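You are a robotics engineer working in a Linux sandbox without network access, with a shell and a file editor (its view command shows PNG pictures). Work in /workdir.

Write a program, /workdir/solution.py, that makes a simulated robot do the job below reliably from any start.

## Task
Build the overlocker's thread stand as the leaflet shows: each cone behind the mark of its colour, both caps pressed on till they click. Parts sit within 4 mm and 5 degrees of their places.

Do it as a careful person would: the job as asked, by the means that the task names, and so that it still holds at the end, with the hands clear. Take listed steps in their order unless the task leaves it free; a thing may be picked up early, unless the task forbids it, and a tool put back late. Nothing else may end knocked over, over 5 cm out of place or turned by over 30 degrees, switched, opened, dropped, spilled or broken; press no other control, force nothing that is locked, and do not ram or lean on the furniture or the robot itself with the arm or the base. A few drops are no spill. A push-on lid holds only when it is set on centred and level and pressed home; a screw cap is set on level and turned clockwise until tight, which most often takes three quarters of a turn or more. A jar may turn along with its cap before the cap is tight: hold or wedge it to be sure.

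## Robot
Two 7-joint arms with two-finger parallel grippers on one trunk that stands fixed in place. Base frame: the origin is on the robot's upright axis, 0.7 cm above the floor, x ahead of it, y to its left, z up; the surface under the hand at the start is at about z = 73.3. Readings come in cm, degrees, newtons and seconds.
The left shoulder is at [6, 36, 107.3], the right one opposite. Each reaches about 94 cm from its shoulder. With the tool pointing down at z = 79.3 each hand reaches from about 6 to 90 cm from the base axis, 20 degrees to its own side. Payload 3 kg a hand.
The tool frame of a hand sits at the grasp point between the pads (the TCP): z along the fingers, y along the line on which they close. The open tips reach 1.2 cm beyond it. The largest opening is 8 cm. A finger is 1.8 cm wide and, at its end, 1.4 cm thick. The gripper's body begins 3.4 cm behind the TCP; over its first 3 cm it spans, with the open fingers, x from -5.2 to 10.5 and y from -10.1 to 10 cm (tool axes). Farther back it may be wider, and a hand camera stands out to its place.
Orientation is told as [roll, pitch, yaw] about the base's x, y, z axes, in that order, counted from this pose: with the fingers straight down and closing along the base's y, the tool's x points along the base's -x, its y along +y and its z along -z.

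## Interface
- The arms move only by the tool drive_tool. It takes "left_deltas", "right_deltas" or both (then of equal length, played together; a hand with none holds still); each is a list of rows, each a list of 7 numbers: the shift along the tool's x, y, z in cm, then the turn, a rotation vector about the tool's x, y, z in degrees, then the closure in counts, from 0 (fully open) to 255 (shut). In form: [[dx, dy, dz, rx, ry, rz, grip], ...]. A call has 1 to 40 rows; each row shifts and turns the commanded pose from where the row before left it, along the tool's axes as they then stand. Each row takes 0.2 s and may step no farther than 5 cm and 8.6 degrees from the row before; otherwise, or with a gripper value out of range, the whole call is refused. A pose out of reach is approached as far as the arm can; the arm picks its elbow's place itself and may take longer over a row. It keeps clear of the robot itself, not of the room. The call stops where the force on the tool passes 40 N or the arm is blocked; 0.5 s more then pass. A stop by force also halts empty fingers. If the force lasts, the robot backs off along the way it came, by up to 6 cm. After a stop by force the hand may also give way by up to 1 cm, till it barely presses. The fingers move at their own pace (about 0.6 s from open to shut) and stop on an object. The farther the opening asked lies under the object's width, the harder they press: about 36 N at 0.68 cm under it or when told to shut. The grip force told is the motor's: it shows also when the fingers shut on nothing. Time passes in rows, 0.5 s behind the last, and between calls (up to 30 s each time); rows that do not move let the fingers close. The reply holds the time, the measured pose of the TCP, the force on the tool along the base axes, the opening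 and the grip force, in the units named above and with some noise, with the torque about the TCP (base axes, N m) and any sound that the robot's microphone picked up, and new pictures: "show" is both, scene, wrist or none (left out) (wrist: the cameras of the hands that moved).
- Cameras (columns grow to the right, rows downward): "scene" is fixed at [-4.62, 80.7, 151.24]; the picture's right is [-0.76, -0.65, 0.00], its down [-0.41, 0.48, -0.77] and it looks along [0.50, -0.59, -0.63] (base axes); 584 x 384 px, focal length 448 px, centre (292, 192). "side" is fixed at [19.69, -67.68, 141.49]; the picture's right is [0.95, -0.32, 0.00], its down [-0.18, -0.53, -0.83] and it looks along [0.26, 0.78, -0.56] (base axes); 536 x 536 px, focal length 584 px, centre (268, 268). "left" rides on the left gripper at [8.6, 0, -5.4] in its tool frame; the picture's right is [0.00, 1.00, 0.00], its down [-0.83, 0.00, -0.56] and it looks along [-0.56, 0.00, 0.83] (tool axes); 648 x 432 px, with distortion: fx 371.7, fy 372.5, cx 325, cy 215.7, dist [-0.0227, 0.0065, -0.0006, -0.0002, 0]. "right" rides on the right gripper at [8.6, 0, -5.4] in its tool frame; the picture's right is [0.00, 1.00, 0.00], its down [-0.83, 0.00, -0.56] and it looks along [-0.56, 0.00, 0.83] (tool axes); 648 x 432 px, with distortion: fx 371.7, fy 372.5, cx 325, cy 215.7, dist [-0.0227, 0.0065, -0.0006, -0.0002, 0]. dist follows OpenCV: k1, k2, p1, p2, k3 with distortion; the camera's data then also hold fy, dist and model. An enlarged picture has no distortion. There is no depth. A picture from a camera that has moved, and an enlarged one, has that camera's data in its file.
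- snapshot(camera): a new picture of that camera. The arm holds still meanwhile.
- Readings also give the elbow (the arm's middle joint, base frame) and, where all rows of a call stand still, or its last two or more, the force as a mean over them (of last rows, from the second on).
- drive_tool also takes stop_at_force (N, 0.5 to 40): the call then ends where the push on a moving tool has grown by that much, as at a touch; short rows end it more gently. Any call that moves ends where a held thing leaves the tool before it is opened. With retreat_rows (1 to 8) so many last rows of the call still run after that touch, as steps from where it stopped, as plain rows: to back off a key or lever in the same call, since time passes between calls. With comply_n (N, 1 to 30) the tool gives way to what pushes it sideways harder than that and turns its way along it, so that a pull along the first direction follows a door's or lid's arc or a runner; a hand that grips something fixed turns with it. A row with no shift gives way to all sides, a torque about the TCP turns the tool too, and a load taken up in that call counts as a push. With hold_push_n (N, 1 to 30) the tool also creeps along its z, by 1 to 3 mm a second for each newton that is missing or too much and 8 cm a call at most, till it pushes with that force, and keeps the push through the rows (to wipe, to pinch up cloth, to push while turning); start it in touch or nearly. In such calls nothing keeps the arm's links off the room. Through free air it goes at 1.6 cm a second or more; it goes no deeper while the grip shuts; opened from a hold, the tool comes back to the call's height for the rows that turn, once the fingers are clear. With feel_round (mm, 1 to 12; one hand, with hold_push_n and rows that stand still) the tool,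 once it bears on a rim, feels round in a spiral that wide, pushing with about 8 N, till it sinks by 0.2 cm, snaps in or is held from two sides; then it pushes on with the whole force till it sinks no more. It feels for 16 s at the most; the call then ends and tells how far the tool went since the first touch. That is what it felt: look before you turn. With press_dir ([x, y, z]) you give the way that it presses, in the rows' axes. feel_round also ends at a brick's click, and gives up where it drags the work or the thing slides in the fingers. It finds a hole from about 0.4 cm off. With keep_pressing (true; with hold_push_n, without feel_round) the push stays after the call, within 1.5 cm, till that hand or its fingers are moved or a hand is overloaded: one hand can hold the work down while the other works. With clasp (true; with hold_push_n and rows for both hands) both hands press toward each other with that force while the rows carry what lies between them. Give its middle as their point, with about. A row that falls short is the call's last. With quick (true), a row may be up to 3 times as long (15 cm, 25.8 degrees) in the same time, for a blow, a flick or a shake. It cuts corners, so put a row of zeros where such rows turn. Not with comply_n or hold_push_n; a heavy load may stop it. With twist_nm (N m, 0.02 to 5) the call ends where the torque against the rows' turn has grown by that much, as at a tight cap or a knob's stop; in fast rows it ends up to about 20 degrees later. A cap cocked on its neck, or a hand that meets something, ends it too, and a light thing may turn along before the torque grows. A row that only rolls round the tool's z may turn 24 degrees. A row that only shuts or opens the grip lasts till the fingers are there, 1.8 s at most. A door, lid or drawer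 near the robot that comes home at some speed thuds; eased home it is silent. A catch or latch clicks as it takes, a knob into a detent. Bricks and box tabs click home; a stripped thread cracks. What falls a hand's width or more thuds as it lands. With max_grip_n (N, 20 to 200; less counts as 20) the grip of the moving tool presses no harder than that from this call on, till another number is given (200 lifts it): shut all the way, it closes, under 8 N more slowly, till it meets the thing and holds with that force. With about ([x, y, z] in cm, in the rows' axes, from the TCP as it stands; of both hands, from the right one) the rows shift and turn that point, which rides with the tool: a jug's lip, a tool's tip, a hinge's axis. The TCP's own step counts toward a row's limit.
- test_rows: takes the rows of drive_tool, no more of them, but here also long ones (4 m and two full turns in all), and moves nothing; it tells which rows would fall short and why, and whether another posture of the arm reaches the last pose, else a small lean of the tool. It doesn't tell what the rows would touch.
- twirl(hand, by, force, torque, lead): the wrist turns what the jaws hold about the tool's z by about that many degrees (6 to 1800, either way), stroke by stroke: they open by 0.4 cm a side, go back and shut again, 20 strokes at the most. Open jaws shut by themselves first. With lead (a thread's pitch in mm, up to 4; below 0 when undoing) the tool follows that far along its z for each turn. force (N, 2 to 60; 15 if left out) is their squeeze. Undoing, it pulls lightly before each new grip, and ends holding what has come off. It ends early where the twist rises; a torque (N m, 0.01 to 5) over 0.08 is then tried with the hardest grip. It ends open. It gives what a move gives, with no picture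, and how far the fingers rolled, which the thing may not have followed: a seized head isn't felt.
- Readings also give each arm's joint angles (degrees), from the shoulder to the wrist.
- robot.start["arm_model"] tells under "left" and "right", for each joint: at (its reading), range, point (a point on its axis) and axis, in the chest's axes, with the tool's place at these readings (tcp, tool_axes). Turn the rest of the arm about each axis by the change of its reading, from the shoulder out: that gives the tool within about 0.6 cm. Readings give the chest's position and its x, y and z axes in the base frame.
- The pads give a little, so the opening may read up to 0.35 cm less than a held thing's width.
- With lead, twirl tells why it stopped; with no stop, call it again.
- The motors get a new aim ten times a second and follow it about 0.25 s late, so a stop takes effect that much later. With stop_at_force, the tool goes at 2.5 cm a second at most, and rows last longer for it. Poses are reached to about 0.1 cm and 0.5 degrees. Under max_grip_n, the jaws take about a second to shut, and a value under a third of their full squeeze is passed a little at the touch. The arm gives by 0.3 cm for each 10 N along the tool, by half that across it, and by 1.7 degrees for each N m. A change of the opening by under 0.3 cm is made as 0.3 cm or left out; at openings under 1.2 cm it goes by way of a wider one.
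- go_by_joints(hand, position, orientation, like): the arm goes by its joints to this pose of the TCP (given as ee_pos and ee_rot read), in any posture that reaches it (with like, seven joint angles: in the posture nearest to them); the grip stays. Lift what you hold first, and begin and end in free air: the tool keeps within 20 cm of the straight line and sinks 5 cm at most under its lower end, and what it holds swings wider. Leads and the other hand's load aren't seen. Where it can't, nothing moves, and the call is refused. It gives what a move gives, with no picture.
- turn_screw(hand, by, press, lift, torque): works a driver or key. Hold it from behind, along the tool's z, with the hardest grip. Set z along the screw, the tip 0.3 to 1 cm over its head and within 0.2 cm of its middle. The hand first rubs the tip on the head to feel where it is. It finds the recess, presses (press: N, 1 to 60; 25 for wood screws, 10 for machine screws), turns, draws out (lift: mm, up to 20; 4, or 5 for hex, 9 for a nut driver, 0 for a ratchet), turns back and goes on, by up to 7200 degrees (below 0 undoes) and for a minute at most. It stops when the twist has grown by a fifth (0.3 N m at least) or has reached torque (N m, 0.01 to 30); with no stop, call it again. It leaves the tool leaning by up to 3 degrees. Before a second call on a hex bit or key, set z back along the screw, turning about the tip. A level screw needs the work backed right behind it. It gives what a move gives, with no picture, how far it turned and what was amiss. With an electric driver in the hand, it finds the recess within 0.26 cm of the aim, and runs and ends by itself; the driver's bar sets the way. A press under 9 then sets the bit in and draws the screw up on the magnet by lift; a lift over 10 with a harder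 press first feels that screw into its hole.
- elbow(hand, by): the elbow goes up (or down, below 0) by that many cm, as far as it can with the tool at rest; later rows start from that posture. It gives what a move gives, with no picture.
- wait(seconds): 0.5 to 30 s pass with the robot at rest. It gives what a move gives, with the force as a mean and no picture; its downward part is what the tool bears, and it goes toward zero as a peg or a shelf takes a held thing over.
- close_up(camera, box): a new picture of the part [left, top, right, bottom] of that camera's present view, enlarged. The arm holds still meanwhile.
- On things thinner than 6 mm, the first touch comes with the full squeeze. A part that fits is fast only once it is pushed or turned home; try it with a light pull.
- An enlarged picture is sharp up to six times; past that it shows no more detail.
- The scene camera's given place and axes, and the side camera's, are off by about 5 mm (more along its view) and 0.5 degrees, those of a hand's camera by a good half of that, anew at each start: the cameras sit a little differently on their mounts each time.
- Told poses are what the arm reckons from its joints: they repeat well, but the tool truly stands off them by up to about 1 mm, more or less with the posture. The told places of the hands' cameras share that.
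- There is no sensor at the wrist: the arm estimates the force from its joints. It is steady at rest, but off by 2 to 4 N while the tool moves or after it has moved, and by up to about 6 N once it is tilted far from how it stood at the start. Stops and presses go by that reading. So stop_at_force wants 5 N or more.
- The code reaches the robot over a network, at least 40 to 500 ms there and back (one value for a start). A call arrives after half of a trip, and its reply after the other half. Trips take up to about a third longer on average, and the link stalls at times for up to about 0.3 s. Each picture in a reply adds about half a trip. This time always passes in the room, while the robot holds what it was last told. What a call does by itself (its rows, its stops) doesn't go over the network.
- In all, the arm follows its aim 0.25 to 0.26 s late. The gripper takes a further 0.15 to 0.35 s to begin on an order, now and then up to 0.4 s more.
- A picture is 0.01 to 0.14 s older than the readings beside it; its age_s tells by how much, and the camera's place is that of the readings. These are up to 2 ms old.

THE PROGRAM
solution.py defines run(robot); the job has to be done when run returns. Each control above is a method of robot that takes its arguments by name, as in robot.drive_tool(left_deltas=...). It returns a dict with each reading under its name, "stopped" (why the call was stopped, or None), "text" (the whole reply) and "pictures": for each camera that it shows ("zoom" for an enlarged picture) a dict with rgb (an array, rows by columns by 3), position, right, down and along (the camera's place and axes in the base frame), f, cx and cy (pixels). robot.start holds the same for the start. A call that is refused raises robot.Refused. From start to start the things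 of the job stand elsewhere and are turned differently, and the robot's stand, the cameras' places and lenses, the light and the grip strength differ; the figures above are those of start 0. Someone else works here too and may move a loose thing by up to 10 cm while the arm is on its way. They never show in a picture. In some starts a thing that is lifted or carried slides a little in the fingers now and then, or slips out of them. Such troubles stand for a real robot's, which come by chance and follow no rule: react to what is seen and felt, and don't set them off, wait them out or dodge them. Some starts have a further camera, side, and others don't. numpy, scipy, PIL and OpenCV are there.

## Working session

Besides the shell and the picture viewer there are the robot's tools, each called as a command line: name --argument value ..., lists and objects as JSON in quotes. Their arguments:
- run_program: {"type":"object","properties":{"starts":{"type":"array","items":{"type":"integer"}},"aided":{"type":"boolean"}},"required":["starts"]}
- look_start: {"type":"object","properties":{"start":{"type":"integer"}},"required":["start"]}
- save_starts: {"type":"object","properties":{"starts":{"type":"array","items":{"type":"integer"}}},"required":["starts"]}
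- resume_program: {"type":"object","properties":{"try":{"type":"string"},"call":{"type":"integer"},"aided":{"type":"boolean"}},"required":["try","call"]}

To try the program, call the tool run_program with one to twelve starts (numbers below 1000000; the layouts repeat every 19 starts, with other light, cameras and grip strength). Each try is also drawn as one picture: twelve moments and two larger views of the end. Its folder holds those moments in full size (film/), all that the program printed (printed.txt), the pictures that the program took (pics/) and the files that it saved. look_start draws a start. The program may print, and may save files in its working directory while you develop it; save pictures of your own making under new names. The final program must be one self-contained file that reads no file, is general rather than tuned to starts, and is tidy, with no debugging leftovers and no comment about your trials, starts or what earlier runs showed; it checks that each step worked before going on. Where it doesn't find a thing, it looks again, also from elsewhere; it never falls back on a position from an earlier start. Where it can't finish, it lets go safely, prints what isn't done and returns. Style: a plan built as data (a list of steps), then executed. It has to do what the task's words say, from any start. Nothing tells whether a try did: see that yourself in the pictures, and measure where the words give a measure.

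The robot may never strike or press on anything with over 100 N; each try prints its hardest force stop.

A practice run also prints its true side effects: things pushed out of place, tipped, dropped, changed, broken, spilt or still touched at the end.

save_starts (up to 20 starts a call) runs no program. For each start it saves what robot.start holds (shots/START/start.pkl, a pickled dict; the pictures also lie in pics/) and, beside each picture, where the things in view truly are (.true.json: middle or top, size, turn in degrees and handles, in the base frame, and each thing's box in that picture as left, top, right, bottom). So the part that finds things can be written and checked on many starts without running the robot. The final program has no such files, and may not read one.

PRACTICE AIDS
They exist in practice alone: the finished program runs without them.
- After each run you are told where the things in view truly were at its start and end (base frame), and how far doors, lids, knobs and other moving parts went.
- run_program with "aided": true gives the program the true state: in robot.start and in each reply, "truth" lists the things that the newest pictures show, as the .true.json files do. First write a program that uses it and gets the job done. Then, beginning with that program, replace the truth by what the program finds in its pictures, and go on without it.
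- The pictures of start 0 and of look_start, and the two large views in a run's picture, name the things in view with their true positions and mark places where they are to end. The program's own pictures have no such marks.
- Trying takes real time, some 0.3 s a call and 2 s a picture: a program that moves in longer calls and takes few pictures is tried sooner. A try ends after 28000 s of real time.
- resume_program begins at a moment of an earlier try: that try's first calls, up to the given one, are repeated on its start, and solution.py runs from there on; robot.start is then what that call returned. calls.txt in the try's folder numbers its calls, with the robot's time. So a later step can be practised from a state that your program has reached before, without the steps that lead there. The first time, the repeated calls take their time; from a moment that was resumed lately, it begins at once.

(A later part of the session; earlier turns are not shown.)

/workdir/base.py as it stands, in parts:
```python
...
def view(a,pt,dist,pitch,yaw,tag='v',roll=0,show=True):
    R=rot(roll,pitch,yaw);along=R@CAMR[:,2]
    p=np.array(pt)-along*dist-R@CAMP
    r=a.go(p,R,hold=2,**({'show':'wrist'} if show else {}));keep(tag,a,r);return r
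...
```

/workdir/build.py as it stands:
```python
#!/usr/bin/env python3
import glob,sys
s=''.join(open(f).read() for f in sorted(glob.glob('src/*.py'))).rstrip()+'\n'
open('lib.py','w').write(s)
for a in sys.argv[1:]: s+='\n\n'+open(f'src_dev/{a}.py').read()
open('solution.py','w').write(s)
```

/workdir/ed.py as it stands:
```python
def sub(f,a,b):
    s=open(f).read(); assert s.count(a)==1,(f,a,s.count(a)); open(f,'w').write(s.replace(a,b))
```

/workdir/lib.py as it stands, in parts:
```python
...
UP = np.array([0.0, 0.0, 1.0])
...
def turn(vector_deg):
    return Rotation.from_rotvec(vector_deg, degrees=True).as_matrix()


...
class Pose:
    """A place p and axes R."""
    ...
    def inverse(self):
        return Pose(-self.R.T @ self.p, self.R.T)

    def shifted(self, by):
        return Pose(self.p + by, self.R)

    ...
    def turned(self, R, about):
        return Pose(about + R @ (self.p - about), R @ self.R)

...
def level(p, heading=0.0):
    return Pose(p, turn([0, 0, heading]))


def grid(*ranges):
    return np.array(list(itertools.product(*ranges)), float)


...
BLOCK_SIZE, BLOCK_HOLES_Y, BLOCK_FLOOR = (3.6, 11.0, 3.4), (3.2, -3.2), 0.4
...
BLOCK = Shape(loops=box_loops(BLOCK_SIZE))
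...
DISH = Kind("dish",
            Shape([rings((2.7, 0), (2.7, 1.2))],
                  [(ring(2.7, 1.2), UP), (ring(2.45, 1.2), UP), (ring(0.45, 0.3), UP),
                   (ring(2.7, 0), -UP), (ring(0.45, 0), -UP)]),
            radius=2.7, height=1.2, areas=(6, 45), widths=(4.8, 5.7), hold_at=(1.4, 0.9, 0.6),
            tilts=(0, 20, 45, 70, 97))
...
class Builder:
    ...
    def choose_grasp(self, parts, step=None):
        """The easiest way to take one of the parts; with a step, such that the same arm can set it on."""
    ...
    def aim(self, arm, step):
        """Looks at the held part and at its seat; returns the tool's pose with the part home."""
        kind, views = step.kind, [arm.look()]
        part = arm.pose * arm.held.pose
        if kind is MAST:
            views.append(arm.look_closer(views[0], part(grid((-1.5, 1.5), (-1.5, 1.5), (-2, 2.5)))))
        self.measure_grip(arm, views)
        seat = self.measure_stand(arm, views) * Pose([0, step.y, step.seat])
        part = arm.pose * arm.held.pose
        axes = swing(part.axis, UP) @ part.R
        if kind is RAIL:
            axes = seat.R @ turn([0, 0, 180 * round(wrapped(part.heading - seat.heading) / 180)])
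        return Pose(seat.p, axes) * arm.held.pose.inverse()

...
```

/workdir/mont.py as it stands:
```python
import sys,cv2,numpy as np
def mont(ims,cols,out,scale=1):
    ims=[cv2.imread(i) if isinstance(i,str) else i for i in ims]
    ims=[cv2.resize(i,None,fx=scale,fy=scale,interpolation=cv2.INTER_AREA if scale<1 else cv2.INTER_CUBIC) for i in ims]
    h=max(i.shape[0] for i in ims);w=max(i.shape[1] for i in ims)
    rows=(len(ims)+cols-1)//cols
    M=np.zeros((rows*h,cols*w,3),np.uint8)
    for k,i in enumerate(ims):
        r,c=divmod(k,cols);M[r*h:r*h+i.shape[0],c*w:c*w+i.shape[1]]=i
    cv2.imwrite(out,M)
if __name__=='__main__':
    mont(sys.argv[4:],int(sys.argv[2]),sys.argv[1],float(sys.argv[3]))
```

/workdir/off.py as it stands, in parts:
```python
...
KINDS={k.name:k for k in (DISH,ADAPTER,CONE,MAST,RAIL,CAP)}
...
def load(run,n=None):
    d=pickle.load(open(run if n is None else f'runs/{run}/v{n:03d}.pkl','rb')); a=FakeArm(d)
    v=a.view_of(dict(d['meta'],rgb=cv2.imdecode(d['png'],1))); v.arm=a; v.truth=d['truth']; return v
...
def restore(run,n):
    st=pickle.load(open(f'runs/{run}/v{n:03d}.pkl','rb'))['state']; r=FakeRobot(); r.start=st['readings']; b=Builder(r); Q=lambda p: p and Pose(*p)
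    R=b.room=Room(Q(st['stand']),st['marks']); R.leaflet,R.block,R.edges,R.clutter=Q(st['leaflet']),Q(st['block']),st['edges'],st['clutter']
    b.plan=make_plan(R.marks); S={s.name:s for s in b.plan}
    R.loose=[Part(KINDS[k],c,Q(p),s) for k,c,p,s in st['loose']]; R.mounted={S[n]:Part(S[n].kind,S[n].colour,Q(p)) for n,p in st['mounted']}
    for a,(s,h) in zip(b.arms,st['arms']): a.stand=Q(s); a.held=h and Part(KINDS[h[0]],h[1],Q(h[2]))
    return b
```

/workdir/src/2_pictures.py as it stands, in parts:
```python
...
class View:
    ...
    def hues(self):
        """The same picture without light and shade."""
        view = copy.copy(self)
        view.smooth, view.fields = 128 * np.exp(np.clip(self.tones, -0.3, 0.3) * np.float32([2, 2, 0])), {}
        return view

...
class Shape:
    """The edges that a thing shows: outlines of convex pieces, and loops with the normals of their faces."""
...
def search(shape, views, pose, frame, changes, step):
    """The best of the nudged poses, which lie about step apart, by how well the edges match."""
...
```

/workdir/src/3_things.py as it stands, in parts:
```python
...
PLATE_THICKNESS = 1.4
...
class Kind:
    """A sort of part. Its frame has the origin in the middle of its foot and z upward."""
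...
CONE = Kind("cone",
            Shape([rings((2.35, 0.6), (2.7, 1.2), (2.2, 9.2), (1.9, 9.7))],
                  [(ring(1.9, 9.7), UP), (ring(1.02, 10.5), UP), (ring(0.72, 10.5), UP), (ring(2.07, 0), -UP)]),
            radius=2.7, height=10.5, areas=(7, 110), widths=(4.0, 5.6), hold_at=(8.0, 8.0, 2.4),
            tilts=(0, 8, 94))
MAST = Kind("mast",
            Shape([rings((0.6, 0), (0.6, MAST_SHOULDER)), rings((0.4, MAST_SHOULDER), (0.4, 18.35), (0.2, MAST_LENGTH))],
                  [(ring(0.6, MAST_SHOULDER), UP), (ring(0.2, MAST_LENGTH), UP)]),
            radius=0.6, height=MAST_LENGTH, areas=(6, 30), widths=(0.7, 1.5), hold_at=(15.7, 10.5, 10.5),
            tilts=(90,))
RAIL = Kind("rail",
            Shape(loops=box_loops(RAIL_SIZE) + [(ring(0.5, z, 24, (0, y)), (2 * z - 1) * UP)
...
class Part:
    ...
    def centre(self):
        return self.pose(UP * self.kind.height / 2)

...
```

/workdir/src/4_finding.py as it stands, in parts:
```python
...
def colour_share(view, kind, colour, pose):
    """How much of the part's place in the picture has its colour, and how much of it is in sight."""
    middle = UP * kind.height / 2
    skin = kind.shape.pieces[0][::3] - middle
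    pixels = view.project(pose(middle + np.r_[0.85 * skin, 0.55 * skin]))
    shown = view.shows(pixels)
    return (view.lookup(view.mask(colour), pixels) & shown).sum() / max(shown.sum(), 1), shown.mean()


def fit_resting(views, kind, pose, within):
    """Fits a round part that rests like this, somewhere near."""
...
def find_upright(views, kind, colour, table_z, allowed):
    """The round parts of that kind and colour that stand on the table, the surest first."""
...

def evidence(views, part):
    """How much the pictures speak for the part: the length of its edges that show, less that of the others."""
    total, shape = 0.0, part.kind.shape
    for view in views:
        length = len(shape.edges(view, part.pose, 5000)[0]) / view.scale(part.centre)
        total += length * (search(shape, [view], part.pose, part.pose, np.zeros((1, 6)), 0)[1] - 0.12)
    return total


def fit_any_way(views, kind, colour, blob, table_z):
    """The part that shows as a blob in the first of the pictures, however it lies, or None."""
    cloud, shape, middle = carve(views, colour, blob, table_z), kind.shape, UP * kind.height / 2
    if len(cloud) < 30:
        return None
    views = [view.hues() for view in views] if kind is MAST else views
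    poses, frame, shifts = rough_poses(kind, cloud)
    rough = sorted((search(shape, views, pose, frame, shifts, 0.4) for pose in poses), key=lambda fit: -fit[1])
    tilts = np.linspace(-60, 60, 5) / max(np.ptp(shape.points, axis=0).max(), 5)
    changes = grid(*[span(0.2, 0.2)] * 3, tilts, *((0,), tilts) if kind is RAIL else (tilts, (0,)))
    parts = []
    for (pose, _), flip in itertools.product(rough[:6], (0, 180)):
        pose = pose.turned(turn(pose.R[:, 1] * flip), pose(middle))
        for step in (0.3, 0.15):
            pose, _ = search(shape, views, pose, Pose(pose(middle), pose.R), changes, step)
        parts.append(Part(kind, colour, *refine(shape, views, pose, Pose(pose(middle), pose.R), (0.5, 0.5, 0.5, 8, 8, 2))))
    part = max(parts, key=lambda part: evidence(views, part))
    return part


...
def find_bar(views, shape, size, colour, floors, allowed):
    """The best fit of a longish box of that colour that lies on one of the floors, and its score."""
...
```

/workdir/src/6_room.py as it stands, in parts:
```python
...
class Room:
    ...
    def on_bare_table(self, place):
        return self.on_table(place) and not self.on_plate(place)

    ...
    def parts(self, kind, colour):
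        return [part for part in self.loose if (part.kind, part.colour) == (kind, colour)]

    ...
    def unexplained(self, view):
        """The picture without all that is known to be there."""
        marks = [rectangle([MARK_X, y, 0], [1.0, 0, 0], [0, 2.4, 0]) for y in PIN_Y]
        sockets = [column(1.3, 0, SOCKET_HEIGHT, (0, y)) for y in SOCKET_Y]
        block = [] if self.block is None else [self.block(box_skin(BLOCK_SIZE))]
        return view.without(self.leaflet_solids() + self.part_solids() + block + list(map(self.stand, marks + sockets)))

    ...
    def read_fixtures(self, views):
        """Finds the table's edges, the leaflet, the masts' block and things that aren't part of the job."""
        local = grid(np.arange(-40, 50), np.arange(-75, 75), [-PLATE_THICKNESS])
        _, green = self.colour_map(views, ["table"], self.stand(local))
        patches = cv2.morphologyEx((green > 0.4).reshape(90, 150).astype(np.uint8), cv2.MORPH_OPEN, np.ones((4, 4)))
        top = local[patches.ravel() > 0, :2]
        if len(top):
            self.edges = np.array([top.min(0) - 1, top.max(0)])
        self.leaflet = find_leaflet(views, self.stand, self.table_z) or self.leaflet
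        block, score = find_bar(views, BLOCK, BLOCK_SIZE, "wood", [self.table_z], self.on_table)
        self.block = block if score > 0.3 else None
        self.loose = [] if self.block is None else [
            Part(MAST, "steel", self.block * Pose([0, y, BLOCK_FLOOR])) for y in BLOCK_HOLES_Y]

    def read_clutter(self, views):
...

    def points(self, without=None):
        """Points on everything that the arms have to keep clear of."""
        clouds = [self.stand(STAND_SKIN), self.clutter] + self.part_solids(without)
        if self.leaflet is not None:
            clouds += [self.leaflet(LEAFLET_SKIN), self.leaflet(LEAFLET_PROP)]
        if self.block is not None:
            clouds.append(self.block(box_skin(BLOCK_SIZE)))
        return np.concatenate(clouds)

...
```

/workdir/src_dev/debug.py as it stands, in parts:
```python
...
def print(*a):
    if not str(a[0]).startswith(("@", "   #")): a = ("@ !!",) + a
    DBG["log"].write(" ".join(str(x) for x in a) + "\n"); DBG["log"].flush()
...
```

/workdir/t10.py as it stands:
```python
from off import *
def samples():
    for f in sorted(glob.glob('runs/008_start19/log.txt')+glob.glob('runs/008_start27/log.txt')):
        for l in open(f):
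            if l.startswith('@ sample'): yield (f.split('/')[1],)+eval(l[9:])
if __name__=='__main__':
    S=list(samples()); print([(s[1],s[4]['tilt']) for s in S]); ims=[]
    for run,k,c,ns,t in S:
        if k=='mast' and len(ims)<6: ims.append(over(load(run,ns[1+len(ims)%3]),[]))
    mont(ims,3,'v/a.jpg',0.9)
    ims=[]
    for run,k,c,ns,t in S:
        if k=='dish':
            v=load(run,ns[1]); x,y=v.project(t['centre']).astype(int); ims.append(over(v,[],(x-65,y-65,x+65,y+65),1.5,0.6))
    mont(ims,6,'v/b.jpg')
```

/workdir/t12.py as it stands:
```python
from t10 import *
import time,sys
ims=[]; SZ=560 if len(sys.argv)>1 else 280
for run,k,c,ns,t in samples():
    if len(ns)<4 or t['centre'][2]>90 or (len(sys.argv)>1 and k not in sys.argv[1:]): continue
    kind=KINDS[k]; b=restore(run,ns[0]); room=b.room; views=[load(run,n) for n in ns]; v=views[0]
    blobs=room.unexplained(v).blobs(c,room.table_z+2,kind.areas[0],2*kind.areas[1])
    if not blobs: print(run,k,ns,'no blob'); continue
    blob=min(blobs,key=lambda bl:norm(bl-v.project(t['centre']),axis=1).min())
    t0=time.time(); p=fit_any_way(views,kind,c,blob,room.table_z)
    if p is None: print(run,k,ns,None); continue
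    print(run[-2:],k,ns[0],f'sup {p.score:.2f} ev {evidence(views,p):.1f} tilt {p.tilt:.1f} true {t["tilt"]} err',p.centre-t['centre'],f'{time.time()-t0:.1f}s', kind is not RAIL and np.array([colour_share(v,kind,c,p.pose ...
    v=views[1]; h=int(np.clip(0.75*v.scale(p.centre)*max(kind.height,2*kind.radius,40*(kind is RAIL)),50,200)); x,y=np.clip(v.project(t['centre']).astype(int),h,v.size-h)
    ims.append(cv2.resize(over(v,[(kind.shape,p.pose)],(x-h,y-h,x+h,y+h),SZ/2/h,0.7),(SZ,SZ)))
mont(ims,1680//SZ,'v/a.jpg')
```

View /workdir/v/a.jpg

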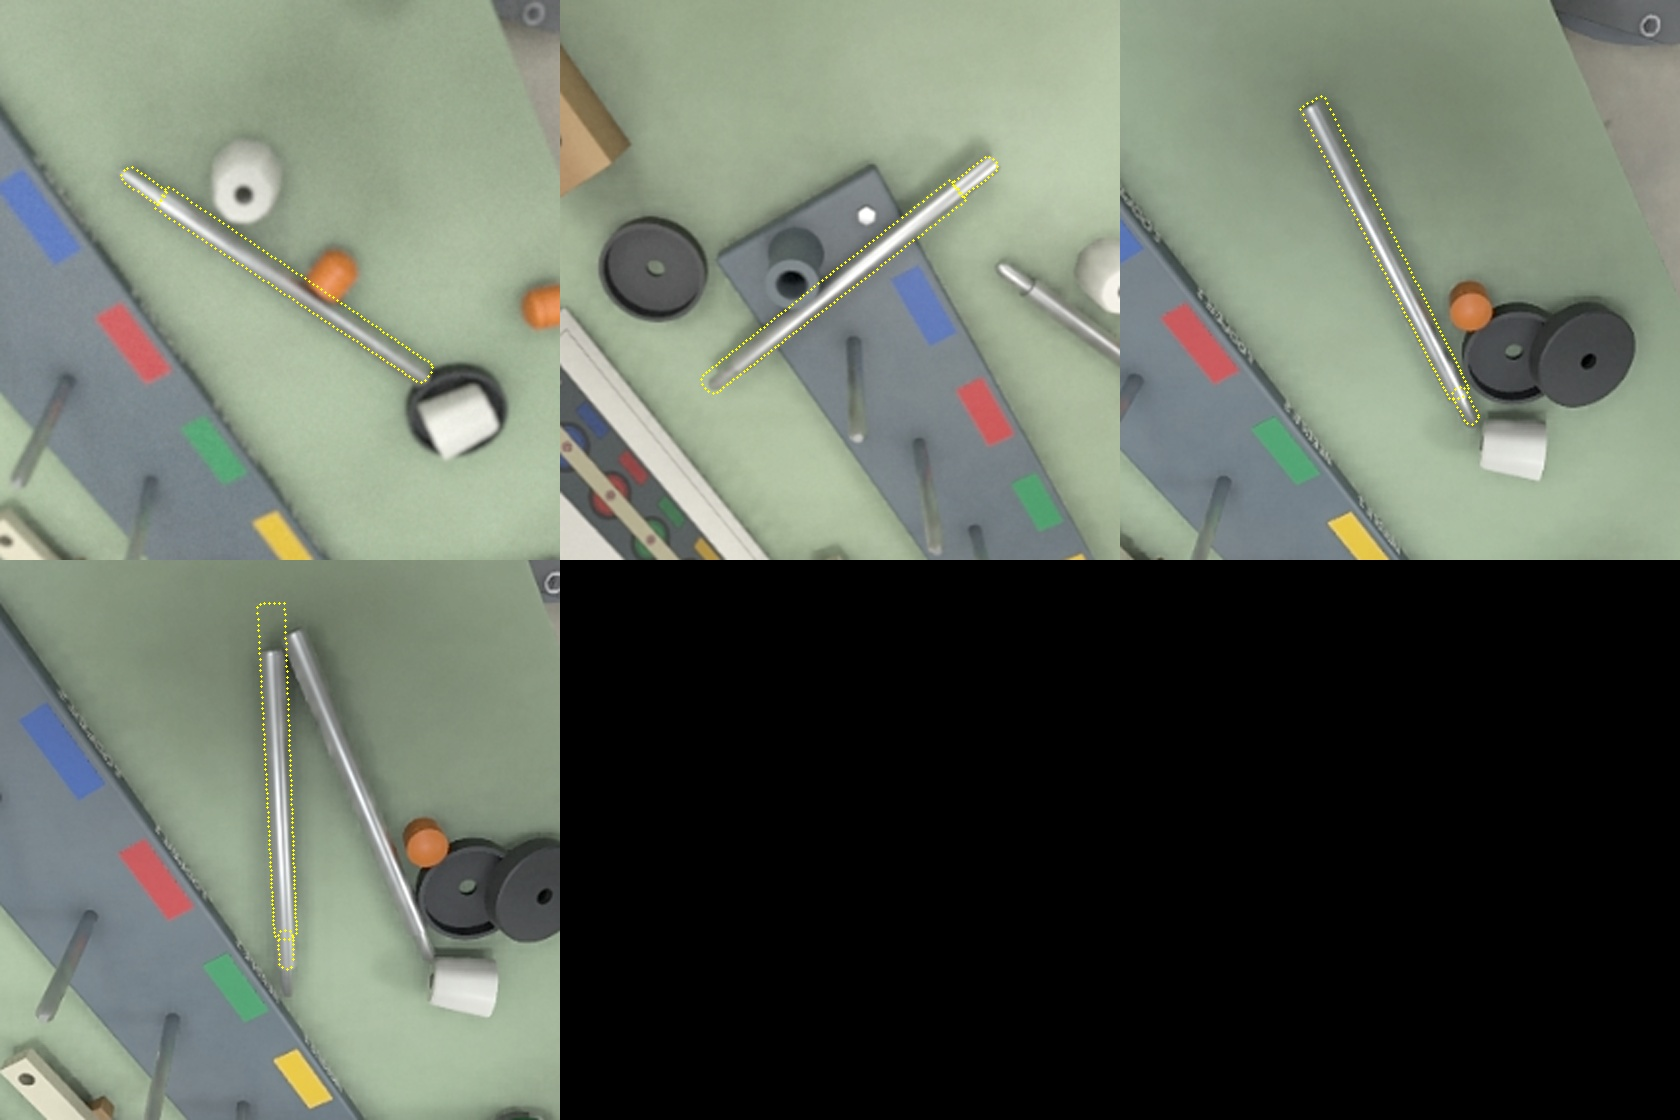

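```bash
cd /workdir && python3 - <<'E'
from ed import sub
sub('src/3_things.py','''RAIL = Kind("rail",''','''# A lying mast mirrors the table in its flanks; only this core of it looks like steel.
MAST_CORE = Shape([piece * [0.7, 0.7, 1] for piece in MAST.shape.pieces])
RAIL = Kind("rail",''')
sub('src/4_finding.py','''    views = [view.hues() for view in views] if kind is MAST else views
''','''    if kind is MAST:
        views, shape = [view.hues() for view in views], MAST_CORE
''')
sub('src/4_finding.py','''def evidence(views, part):''','''def evidence(shape, views, part):''')
sub('src/4_finding.py','''    total, shape = 0.0, part.kind.shape
''','''    total = 0.0
''')
sub('src/4_finding.py','evidence(views, part))','evidence(shape, views, part))')
sub('t12.py','evidence(views,p)','evidence(kind.shape,views,p)')
E
./build.py; python3 t12.py mast
```

```text
19 mast 159 sup 0.78 ev 12.0 tilt 89.7 true 90 err [-0.12  0.04  0.2 ] 0.6s [0.95 0.92 0.84 0.94]
19 mast 177 sup 0.65 ev 17.0 tilt 90.7 true 90 err [ 0.04 -0.03  0.18] 0.6s [0.83 0.88 0.86 0.95]
27 mast 150 sup 0.85 ev 7.5 tilt 89.8 true 90 err [0.11 0.08 0.16] 0.6s [0.94 1.   0.94 0.94]
27 mast 167 sup 0.20 ev 9.8 tilt 89.9 true 90 err [-0.33  0.37  0.14] 0.6s [0.61 0.56 0.55 0.55]
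```

View /workdir/v/a.jpg

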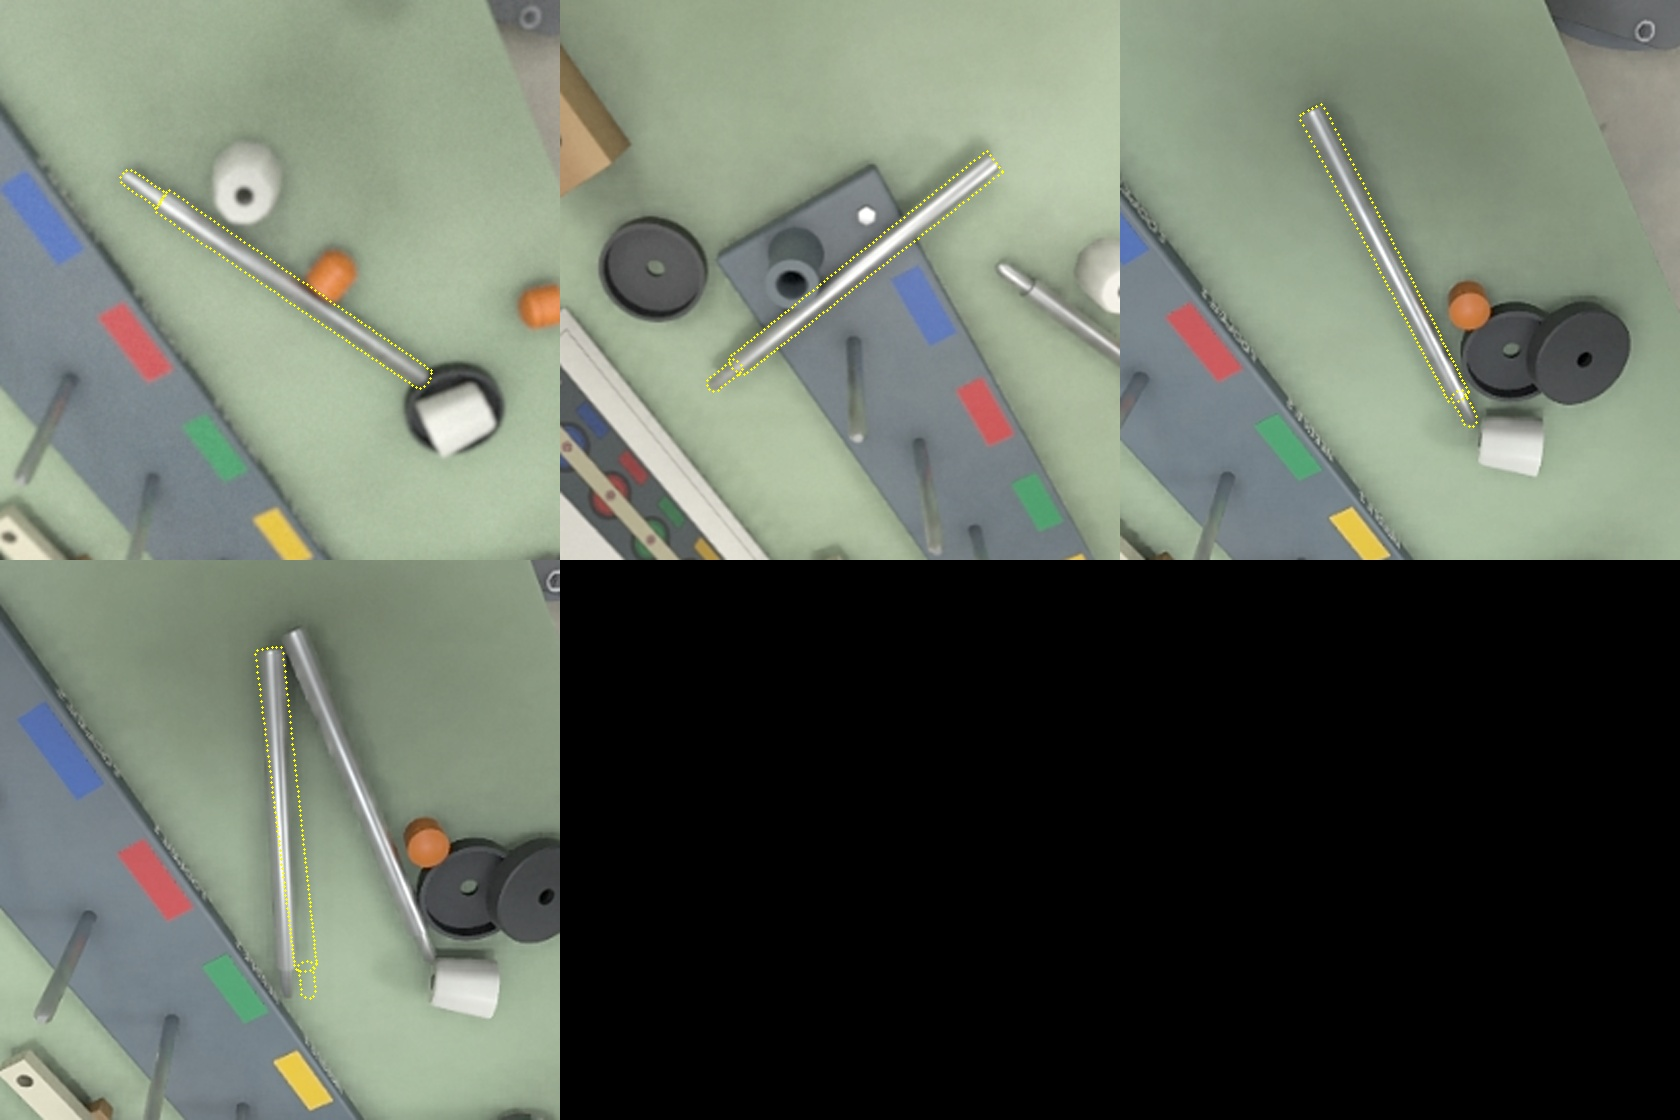

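```bash
cd /workdir && cat > t11.py <<'E'
from off import *
for run,sets in (('008_start19',[range(3,38),[177,179,181,183],[110,112,114,116]]),('008_start27',[range(3,38),[150,152,154,156],[167,169,171,173],[185,187,190,192]]),('008_start24',[range(3,38),[153,155,157],[172,174,176]])):
    last=max(int(f[-7:-4]) for f in glob.glob(f'runs/{run}/v*.pkl'))
    b=restore(run,last); room=b.room
    mounts={}
    for f in sorted(glob.glob(f'runs/{run}/v*.pkl')):
        d=pickle.load(open(f,'rb')); mounts[d['side']]=Pose(*d['mount'])
    for ns in sets:
        views=[load(run,n) for n in ns if glob.glob(f'runs/{run}/v{n:03d}.pkl')]
        for v in views: v.pose=v.told*mounts[v.arm.side]
        blk,sc=find_bar(views, BLOCK, BLOCK_SIZE, "wood", [room.table_z], room.on_table)
        out=[]
        for y in BLOCK_HOLES_Y:
            p0=room.block*Pose([0,y,BLOCK_FLOOR]); p,s=fit_resting(views,MAST,p0,0.3); out.append((round(s,2),round(search(MAST.shape,views,p,p,np.zeros((1,6)),0)[1],3)))
        print(run,list(ns)[:2],len(views),'block',round(sc,2),blk and blk.p-room.block.p,out)
E
python3 t11.py; grep -h 'resting mast' runs/007*/log.txt runs/005*/log.txt | cut -c1-100
```

```text
008_start19 [3, 4] 17 block 0.84 [ 0. -0.  0.] [(0.72, np.float64(0.326)), (0.61, np.float64(0.251))]
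008_start19 [177, 179] 4 block 0.93 [-0.01 -0.01 -0.01] [(0.13, np.float64(0.05)), (0.1, np.float64(0.053))]
008_start19 [110, 112] 4 block 0.32 [-2.12  1.77 -0.01] [(0.49, np.float64(0.172)), (0.74, np.float64(0.424))]
008_start27 [3, 4] 17 block 0.85 [ 0. -0.  0.] [(0.6, np.float64(0.26)), (0.71, np.float64(0.319))]
008_start27 [150, 152] 4 block 0.93 [ 0.03 -0.05 -0.01] [(0.13, np.float64(0.071)), (0.75, np.float64(0.469))]
008_start27 [167, 169] 4 block 0.85 [ 0.02 -0.05 -0.  ] [(0.19, np.float64(0.091)), (0.15, np.float64(0.07))]
008_start27 [185, 187] 4 block 0.88 [-0.03 -0.05  0.  ] [(0.2, np.float64(0.072)), (0.23, np.float64(0.064))]
008_start24 [3, 4] 17 block 0.82 [0.02 0.01 0.  ] [(0.66, np.float64(0.334)), (0.6, np.float64(0.27))]
008_start24 [153, 155] 3 block 0.95 [-0.06  0.   -0.  ] [(0.72, np.float64(0.254)), (0.2, np.float64(0.054))]
008_start24 [172, 174] 3 block 0.98 [-0.08 -0.01 -0.  ] [(0.12, np.float64(0.043)), (0.14, np.float64(0.054))]
@ resting mast v277 sup 0.77 True tilt 0.0 err [-0.02  0.11 -0.06] truetilt 0 moved [-0.08  0.17  0.
@ resting mast v297 sup 0.78 True tilt 0.0 err [-0.04  0.01 -0.06] truetilt 0 moved [-0.11  0.15  0.
@ resting mast v256 sup 0.61 True tilt 0.0 err [-0.06  0.06  0.08] truetilt 0 moved [-0.05  0.03  0.
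@ resting mast v276 sup 0.73 True tilt 0.0 err [-0.03 -0.03  0.08] truetilt 0 moved [-0.03  0.04  0.
@ resting mast v287 sup 0.74 True tilt 0.0 err [-0.08 -0.08  0.07] truetilt 0 moved [-0.08 -0.07  0.
@ resting mast v307 sup 0.81 True tilt 0.0 err [ 0.   -0.03  0.07] truetilt 0 moved [-0.04  0.02  0.
@ resting mast v271 sup 0.74 True tilt 0.0 err [-0.02  0.02  0.05] truetilt 0 moved [-0.03  0.02  0.
@ resting mast v293 sup 0.73 True tilt 0.0 err [-0.11  0.02  0.05] truetilt 0 moved [-0.09 -0.    0.
@ resting mast v263 sup 0.70 True tilt 0.0 err [ 0.02  0.02 -0.04] truetilt 0 moved [-0.08  0.06  0.
@ resting mast v283 sup 0.82 True tilt 0.0 err [-0.01 -0.01 -0.04] truetilt 0 moved [-0.07  0.04  0.
@ resting mast v269 sup 0.76 True tilt 0.0 err [ 0.05 -0.05  0.04] truetilt 0 moved [0.01 0.12 0.  ]
@ resting mast v290 sup 0.80 True tilt 0.0 err [-0.13 -0.07  0.04] truetilt 0 moved [-0.09  0.07  0.
@ resting mast v284 sup 0.71 True tilt 0.0 err [ 0.04 -0.06 -0.02] truetilt 0 moved [-0.05 -0.04  0.
@ resting mast v305 sup 0.70 True tilt 0.0 err [-0.04 -0.01 -0.02] truetilt 0 moved [-0.05 -0.02  0.
@ resting mast v318 sup 0.64 True at [62.88 -6.15 82.99] tilt 0.0 err [-0.02 -0.05 -0.01] truetilt 0
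@ resting mast v339 sup 0.76 True at [ 63.95 -12.45  82.99] tilt 0.0 err [-0.05 -0.05 -0.01] truetil
```

```bash
cd /workdir && python3 - <<'E'
from ed import sub
sub('src/4_finding.py','''    skin = kind.shape.pieces[0][::3] - middle''','''    skin = (kind.shape.pieces or [kind.shape.points])[0][::3] - middle''')
sub('src/4_finding.py','''    part = max(parts, key=lambda part: evidence(shape, views, part))
    return part
''','''    part = settled(views, max(parts, key=lambda part: evidence(shape, views, part)), table_z)
    coloured = np.median([colour_share(view, kind, colour, part.pose)[0] for view in views])
    return part if part.score > 0.45 and coloured > 0.5 and part.centre[2] > table_z else None
''')
sub('src/4_finding.py','''def fit_any_way(views''','''def settled(views, part, table_z):
    """The freely fitted part, put square on the table or the plate if the pictures agree."""
    kind, pose = part.kind, part.pose
    if kind is MAST:
        return replace(part, pose=pose.shifted(-MAST_CORE_RISE * UP))
    if kind is RAIL:
        return replace(part, pose=pose.turned(turn(pose.R[:, 1] * 180 * (part.tilt > 90)), part.centre))
    for floor in (table_z, table_z + PLATE_THICKNESS):
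        if part.tilt < 15 and abs(pose.p[2] - floor) < 0.5:
            square = Part(kind, part.colour, *fit_resting(views, kind, Pose([*part.centre[:2], floor]), 0.3))
            if square.score > part.score - 0.1:
                return square
    return part


def fit_any_way(views''')
sub('src/3_things.py','''# A lying mast mirrors the table in its flanks; only this core of it looks like steel.
MAST_CORE = Shape([piece * [0.7, 0.7, 1] for piece in MAST.shape.pieces])''','''# A lying mast mirrors the table in its flanks; only a core, a little over its axis, looks like steel.
MAST_CORE, MAST_CORE_RISE = Shape([piece * [0.7, 0.7, 1] for piece in MAST.shape.pieces]), 0.18''')
sub('src/6_room.py','''        block, score = find_bar(views, BLOCK, BLOCK_SIZE, "wood", [self.table_z], self.on_table)
        self.block = block if score > 0.3 else None
        self.loose = [] if self.block is None else [
            Part(MAST, "steel", self.block * Pose([0, y, BLOCK_FLOOR])) for y in BLOCK_HOLES_Y]
''','''        self.read_block(views, 0.0)

    def read_block(self, views, least_support):
        """Finds the block and returns the masts that stand in it."""
        block, score = find_bar(views, BLOCK, BLOCK_SIZE, "wood", [self.table_z], self.on_table)
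        if score < 0.3:
            return []
        feet = [block * Pose([0, y, BLOCK_FLOOR]) for y in BLOCK_HOLES_Y]
        masts = [Part(MAST, "steel", foot) for foot in feet if fit_resting(views, MAST, foot, 0.3)[1] >= least_support]
        self.block, self.loose = block, [part for part in self.loose if part.kind is not MAST or part.tilt > 10] + masts
        return masts
''')
sub('src/6_room.py','''    def points(self, without=None):''','''    def read_changes(self, view):
        """Forgets the round parts that this picture shows gone, and returns those that it shows come."""
        sorts = dict.fromkeys((part.kind, part.colour) for part in self.loose if part.kind not in (MAST, RAIL))
        self.loose = [part for part in self.loose if (part.kind, part.colour) not in sorts
                      or min(colour_share(view, part.kind, "table", part.pose)) < 0.75]
        rest = self.unexplained(view)
        come = [part for kind, colour in sorts
                for part in find_upright([rest], kind, colour, self.table_z, self.on_bare_table) if part.score > 0.65]
        self.loose += come
        return come

    def points(self, without=None):''')
E
./build.py; python3 t12.py | cut -c1-100
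cat > cov.py <<'E'
from off import *
import sys,time
run,k=sys.argv[1],sys.argv[2]; kind=KINDS[k]; step_cm=float(sys.argv[3]) if len(sys.argv)>3 else 3
n=min(int(f[-12:-9]) for f in glob.glob(f'runs/{run}/d*_rest.jpg'))
b=restore(run,n); room=b.room
steps=[s for s in b.plan if s.kind is kind]; 
for s in b.plan[:b.plan.index(steps[0])]:
    room.loose.remove(room.parts(s.kind,s.colour)[0]); room.mounted[s]=Part(s.kind,s.colour,room.stand*Pose([0,s.y,s.seat]))
room.loose.remove(room.parts(kind,steps[0].colour)[0])
pts=room.points(); low=pts[pts[:,2]<room.table_z+max(kind.height,1.5)+.1]; tree=cKDTree(low[:,:2])
K=9; im=np.full((52*K,124*K,3),255,np.uint8); px=lambda l:(int((62-l[1])*K),int((25-l[0])*K))
for l in room.stand.inverse()(pts): cv2.circle(im,px(l),1,(150,150,150),-1)
t0=time.time(); cnt=Counter()
y0,y1=(20,58) if kind is CONE else (-56,34)
for x,y in grid(np.arange(-23,22,step_cm),np.arange(y0,y1,step_cm)):
    p=room.stand([x,y,-PLATE_THICKNESS])
    if not room.on_bare_table(p) or tree.query(p[:2])[0]<kind.radius+.1: continue
    part=Part(kind,steps[0].colour,Pose(p)); room.loose.append(part)
    g=b.choose_grasp([part]); room.loose.remove(part)
    col=(0,0,255) if g is None else (0,200,0) if g.cost+y/10<8 else (0,200,255); cnt[col]+=1
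    cv2.circle(im,px((x,y)),6,col,-1)
print(cnt,time.time()-t0); cv2.imwrite(f'v/cov_{run[-2:]}_{k}.png',im)
E
export OMP_NUM_THREADS=1 OPENBLAS_NUM_THREADS=1; python3 cov.py 008_start19 dish & python3 cov.py 008_start24 dish; wait; python3 -c "
from off import *
mont([cv2.imread(f'v/cov_{r}_dish.png') for r in (19,24)],1,'v/a.jpg')"
```

```text
19 dish 49 sup 0.85 ev 48.0 tilt 0.0 true 0 err [-0.02 -0.   -0.01] 5.7s [1.   1.   0.98 0.95]
19 dish 69 sup 0.83 ev 46.4 tilt 0.0 true 0 err [-0.09 -0.01 -0.01] 5.8s [1.   0.97 1.   0.92]
19 adapter 88 sup 0.82 ev 17.8 tilt 94.6 true 96 err [-0.01 -0.02  0.04] 6.2s [0.93 1.   0.92 0.96]
19 adapter 110 sup 0.75 ev 15.5 tilt 0.0 true 0 err [-0.02 -0.04 -0.01] 5.7s [0.96 0.92 0.92 0.76]
19 cap 128 sup 0.77 ev 9.7 tilt 87.3 true 90 err [-0.08 -0.03 -0.06] 4.1s [0.95 1.   1.   1.  ]
19 mast 159 sup 0.78 ev 12.1 tilt 89.7 true 90 err [-0.12  0.04  0.02] 0.6s [0.92 0.91 0.84 0.94]
19 mast 177 sup 0.65 ev 17.4 tilt 90.7 true 90 err [ 0.04 -0.03  0.  ] 0.6s [0.84 0.92 0.88 0.91]
19 dish 197 sup 0.73 ev 25.2 tilt 161.3 true 163 err [ 0.    0.01 -0.12] 6.7s [1. 1. 1. 1.]
19 dish 215 sup 0.80 ev 45.8 tilt 16.4 true 16 err [-0.    0.   -0.04] 7.5s [1.   0.92 1.   0.88]
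19 cone 235 sup 0.81 ev 24.0 tilt 83.3 true 84 err [-0.05 -0.01 -0.1 ] 5.9s [1.   1.   0.99 1.  ]
19 cone 255 sup 0.65 ev 18.2 tilt 91.9 true 94 err [ 0.04 -0.06 -0.18] 5.3s [1.   0.96 1.   0.89]
27 dish 51 sup 0.92 ev 45.3 tilt 0.0 true 0 err [0.09 0.02 0.01] 5.6s [1. 1. 1. 1.]
27 dish 69 sup 0.77 ev 40.9 tilt 0.0 true 156 err [ 4.49 -1.76 -0.99] 7.4s [1. 1. 1. 1.]
27 adapter 98 sup 0.81 ev 14.5 tilt 94.9 true 96 err [-0.09 -0.04 -0.05] 5.4s [0.94 0.95 1.   0.94]
27 cap 129 sup 0.81 ev 10.3 tilt 88.7 true 0 err [ 8.16  1.32 -0.07] 4.0s [1.   0.96 1.   1.  ]
27 mast 150 sup 0.85 ev 6.0 tilt 89.8 true 90 err [ 0.11  0.08 -0.02] 0.6s [0.94 1.   0.92 0.92]
008_start27 mast [167, 169, 171, 173] None
27 rail 185 sup 0.70 ev 152.3 tilt 4.5 true 175 err [-0.03 -0.01 -0.07] 1.6s False
27 dish 205 sup 0.88 ev 37.0 tilt 162.3 true 166 err [-7.3   5.7   0.02] 11.3s [1.   1.   0.97 1.  ]
27 dish 224 sup 0.91 ev 34.0 tilt 162.2 true 0 err [-2.51  1.97  0.65] 11.2s [1. 1. 1. 1.]
27 cone 243 sup 0.84 ev 23.2 tilt 97.5 true 98 err [-0.05  0.03 -0.06] 5.3s [1.   0.95 1.   0.92]
27 cone 260 sup 0.72 ev 22.8 tilt 93.3 true 99 err [ 9.13 -5.63 -0.53] 8.9s [0.9  0.82 0.91 0.75]
008_start27 cone [277, 279, 282, 284] no blob
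Counter({(0, 200, 0): 195, (0, 0, 255): 8, (0, 200, 255): 5}) 152.62372851371765
Counter({(0, 200, 0): 196, (0, 0, 255): 15, (0, 200, 255): 5}) 158.36649680137634
```

View /workdir/v/a.jpg

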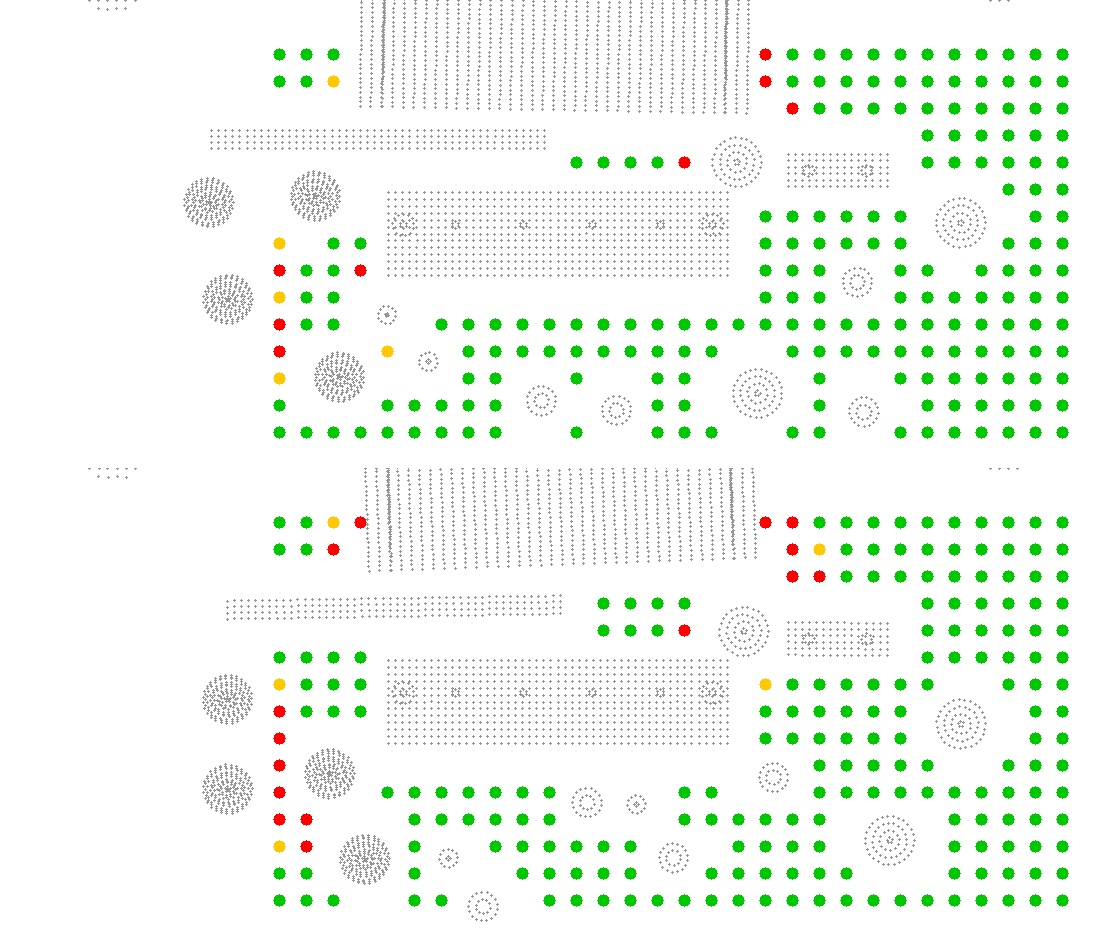

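```bash
cd /workdir && for s in 3 4 6; do echo == $s; grep '^@' runs/007_start$s/log.txt | grep -B6 -A2 -m2 'no hand' | cut -c1-200; grep -m1 '@ stand' runs/007_start$s/log.txt; python3 - <<E
from off import *
t=pickle.load(open('runs/007_start$s/end.pkl','rb'))
l=[x for x in open('runs/007_start$s/log.txt') if x.startswith('@ stand')][0]; m=re.match(r'@ stand \[(.*?)\] (\S+)',l); S=level(np.array(m[1].split(),float),float(m[2]))
print([(x['name'],S.inverse()(x['centre']).round(1).tolist()) for x in t if x['name'] in('cone dish','stand mast') or 'block' in x['name']])
E
done
```

```text
== 3
@ seated dish v106 sup 0.91 local [ 0.04 -0.04 -0.07] tilt 0.1 err [-0. -0. -0.] truetilt 0
@ result dish on pin 3 True
@ === dish on pin 4 cpu 14
@ take right dish [ 67.59 -23.63  74.47] lean,yaw [ 9.19 -7.71  0.  ] 49.99999999999999 cost 5.5
@ resting dish v109 sup 0.05 False tilt 0.0 err [ 9.54 -1.32  0.07] truetilt 0 moved [0.05 0.   0.  ]
@ !! dish on pin 4: the dish isn't where it was
@ !! dish on pin 4: no hand gets at the dish
@ !! dish on pin 4: no hand gets at the dish
@ result dish on pin 4 False
@ === adapter on pin 1 cpu 18
@ stand [57.04 18.53 75.27] 2.9386889565622996 ['yellow', 'green', 'red', 'blue'] edges [-26. -60.  37.  61.] clutter 82 L-R [ 0.04 -0.01  0.01] leaflet [14.  -4.5 -1.4]
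[('cone dish', [0.0, 11.4, 0.5]), ('cone dish', [-1.0, -40.8, -0.9]), ('cone dish', [-0.0, 3.8, 0.5]), ('cone dish', [0.1, -3.8, 0.5]), ('stand mast', [-0.1, 17.2, 9.2]), ('stand mast', [-0.0, -17.3, 9.2])]
== 4
@ seated dish v121 sup 0.90 local [ 0.07  0.01 -0.1 ] tilt 0.1 err [ 0.05 -0.09 -0.02] truetilt 0
@ result dish on pin 3 True
@ === dish on pin 4 cpu 12
@ take right dish [ 87.5  -15.97  75.36] lean,yaw [ -4.17 -23.64   0.  ] -10.000000000000005 cost 6.6
@ resting dish v124 sup 0.02 False tilt 0.0 err [ 8.52 -1.07  0.06] truetilt 0 moved [-0.08 -0.    0.  ]
@ !! dish on pin 4: the dish isn't where it was
@ !! dish on pin 4: no hand gets at the dish
@ !! dish on pin 4: no hand gets at the dish
@ result dish on pin 4 False
@ === adapter on pin 1 cpu 16
@ stand [64.08 25.06 76.16] 12.684714100790858 ['yellow', 'green', 'red', 'blue'] edges [-25. -60.  37.  60.] clutter 81 L-R [-0.04 -0.13  0.02] leaflet [13.7 -5.  -1.4]
[('cone dish', [-0.0, 3.8, 0.5]), ('cone dish', [0.0, 11.4, 0.5]), ('cone dish', [-0.0, -3.8, 0.5]), ('cone dish', [5.7, -42.2, -0.9]), ('stand mast', [0.0, 17.3, 9.2]), ('stand mast', [0.1, -17.1, 9.2])]
== 6
@ result dish on pin 3 True
@ === dish on pin 4 cpu 12
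@ take right dish [ 62.71 -24.43  74.25] lean,yaw [-2.08 11.82  0.  ] 10.0 cost 5.5
@ resting dish v107 sup 0.97 True tilt 0.0 err [ 0.03 -0.   -0.05] truetilt 0 moved [-0.08  0.03  0.  ]
@ grip dish v111 sup 0.85 foot [-0.34  0.02  1.42] axis [12.01 -0.  ] tilt 0.0 err [ 0.03  0.03 -0.05] truetilt 0 true-in-tool [-0.17  0.    0.79]
@ !! dish on pin 4: the dish has slipped out of the fingers
@ !! dish on pin 4: no hand gets at the dish
@ !! dish on pin 4: no hand gets at the dish
@ result dish on pin 4 False
@ === adapter on pin 1 cpu 16
@ stand [55.26 18.96 75.05] 14.329047479656701 ['yellow', 'green', 'red', 'blue'] edges [-26. -60.  37.  60.] clutter 79 L-R [ 0.04 -0.03  0.  ] leaflet [15.2 -2.  -1.4]
[('cone dish', [-0.0, 11.4, 0.7]), ('cone dish', [-0.0, -3.9, 0.7]), ('cone dish', [-0.0, 3.9, 0.7]), ('cone dish', [0.6, -25.7, -0.8]), ('stand mast', [-0.0, 17.2, 9.4]), ('stand mast', [-0.0, -17.2, 9.4])]
```

```bash
cd /workdir && cat > t13.py <<'E'
from off import *
from collections import defaultdict
COL={'dish':'black','adapter':'white','cap':'orange'}
res=defaultdict(list)
for f in sorted(glob.glob('runs/00[578]*/log.txt')):
    run=f.split('/')[1]; c=None
    for l in open(f):
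        m=re.match(r'@ take \w+ (\w+) \[(.*?)\]',l)
        if m: k,c=m[1],np.array(m[2].split(),float)
        m=re.match(r'@ resting (\w+) v(\d+) sup \S+ True',l)
        if m and k not in('mast','rail'):
            v=load(run,int(m[2])); kind=KINDS[k]; p0=Pose(c-UP*kind.height/2)
            a=Part(kind,'',*fit_resting([v],kind,p0,0.7)); b=Part(kind,'',*fit_resting([v],kind,p0.turned(turn([0,180,0]),c),0.7))
            res[k].append((a.score,b.score,evidence(kind.shape,[v],a),evidence(kind.shape,[v],b)))
for k,r in res.items():
    r=np.array(r); print(k,len(r),'sup',np.percentile(r[:,0],[0,5,50]),'flip sup',np.percentile(r[:,1],[50,100]),'ev',np.percentile(r[:,2],[0,50]),'diff',np.sort(r[:,2]-r[:,3])[:5])
v=load('008_start24',77); room=restore('008_start24',77).room
for p in find_upright([v],DISH,'black',room.table_z,room.on_table):
    b=Part(DISH,'',*fit_resting([v],DISH,p.pose.turned(turn([0,180,0]),p.centre),0.7)); print(p.score,b.score,evidence(DISH.shape,[v],p),evidence(DISH.shape,[v],b))
E
python3 t13.py
```

```text
dish 45 sup [0.64 0.8  0.93] flip sup [0.88 0.93] ev [ 6.68 12.16] diff [1.99 2.76 3.12 3.14 3.22]
adapter 39 sup [0.45 0.5  0.59] flip sup [0.35 0.46] ev [1.59 3.76] diff [1.61 1.61 1.74 1.8  1.9 ]
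cone 41 sup [0.67 0.71 0.8 ] flip sup [0.2  0.32] ev [6.55 9.29] diff [6.48 7.75 7.86 7.88 7.88]
cap 21 sup [0.92 0.96 0.99] flip sup [0.4  0.59] ev [2.91 3.43] diff [0.46 0.47 0.49 0.51 0.63]
0.8500000238418579 0.7785565853118896 9.605070905304682 7.198657891988464
0.5381687879562378 0.84375 9.11821734577135 10.495931608114079
```

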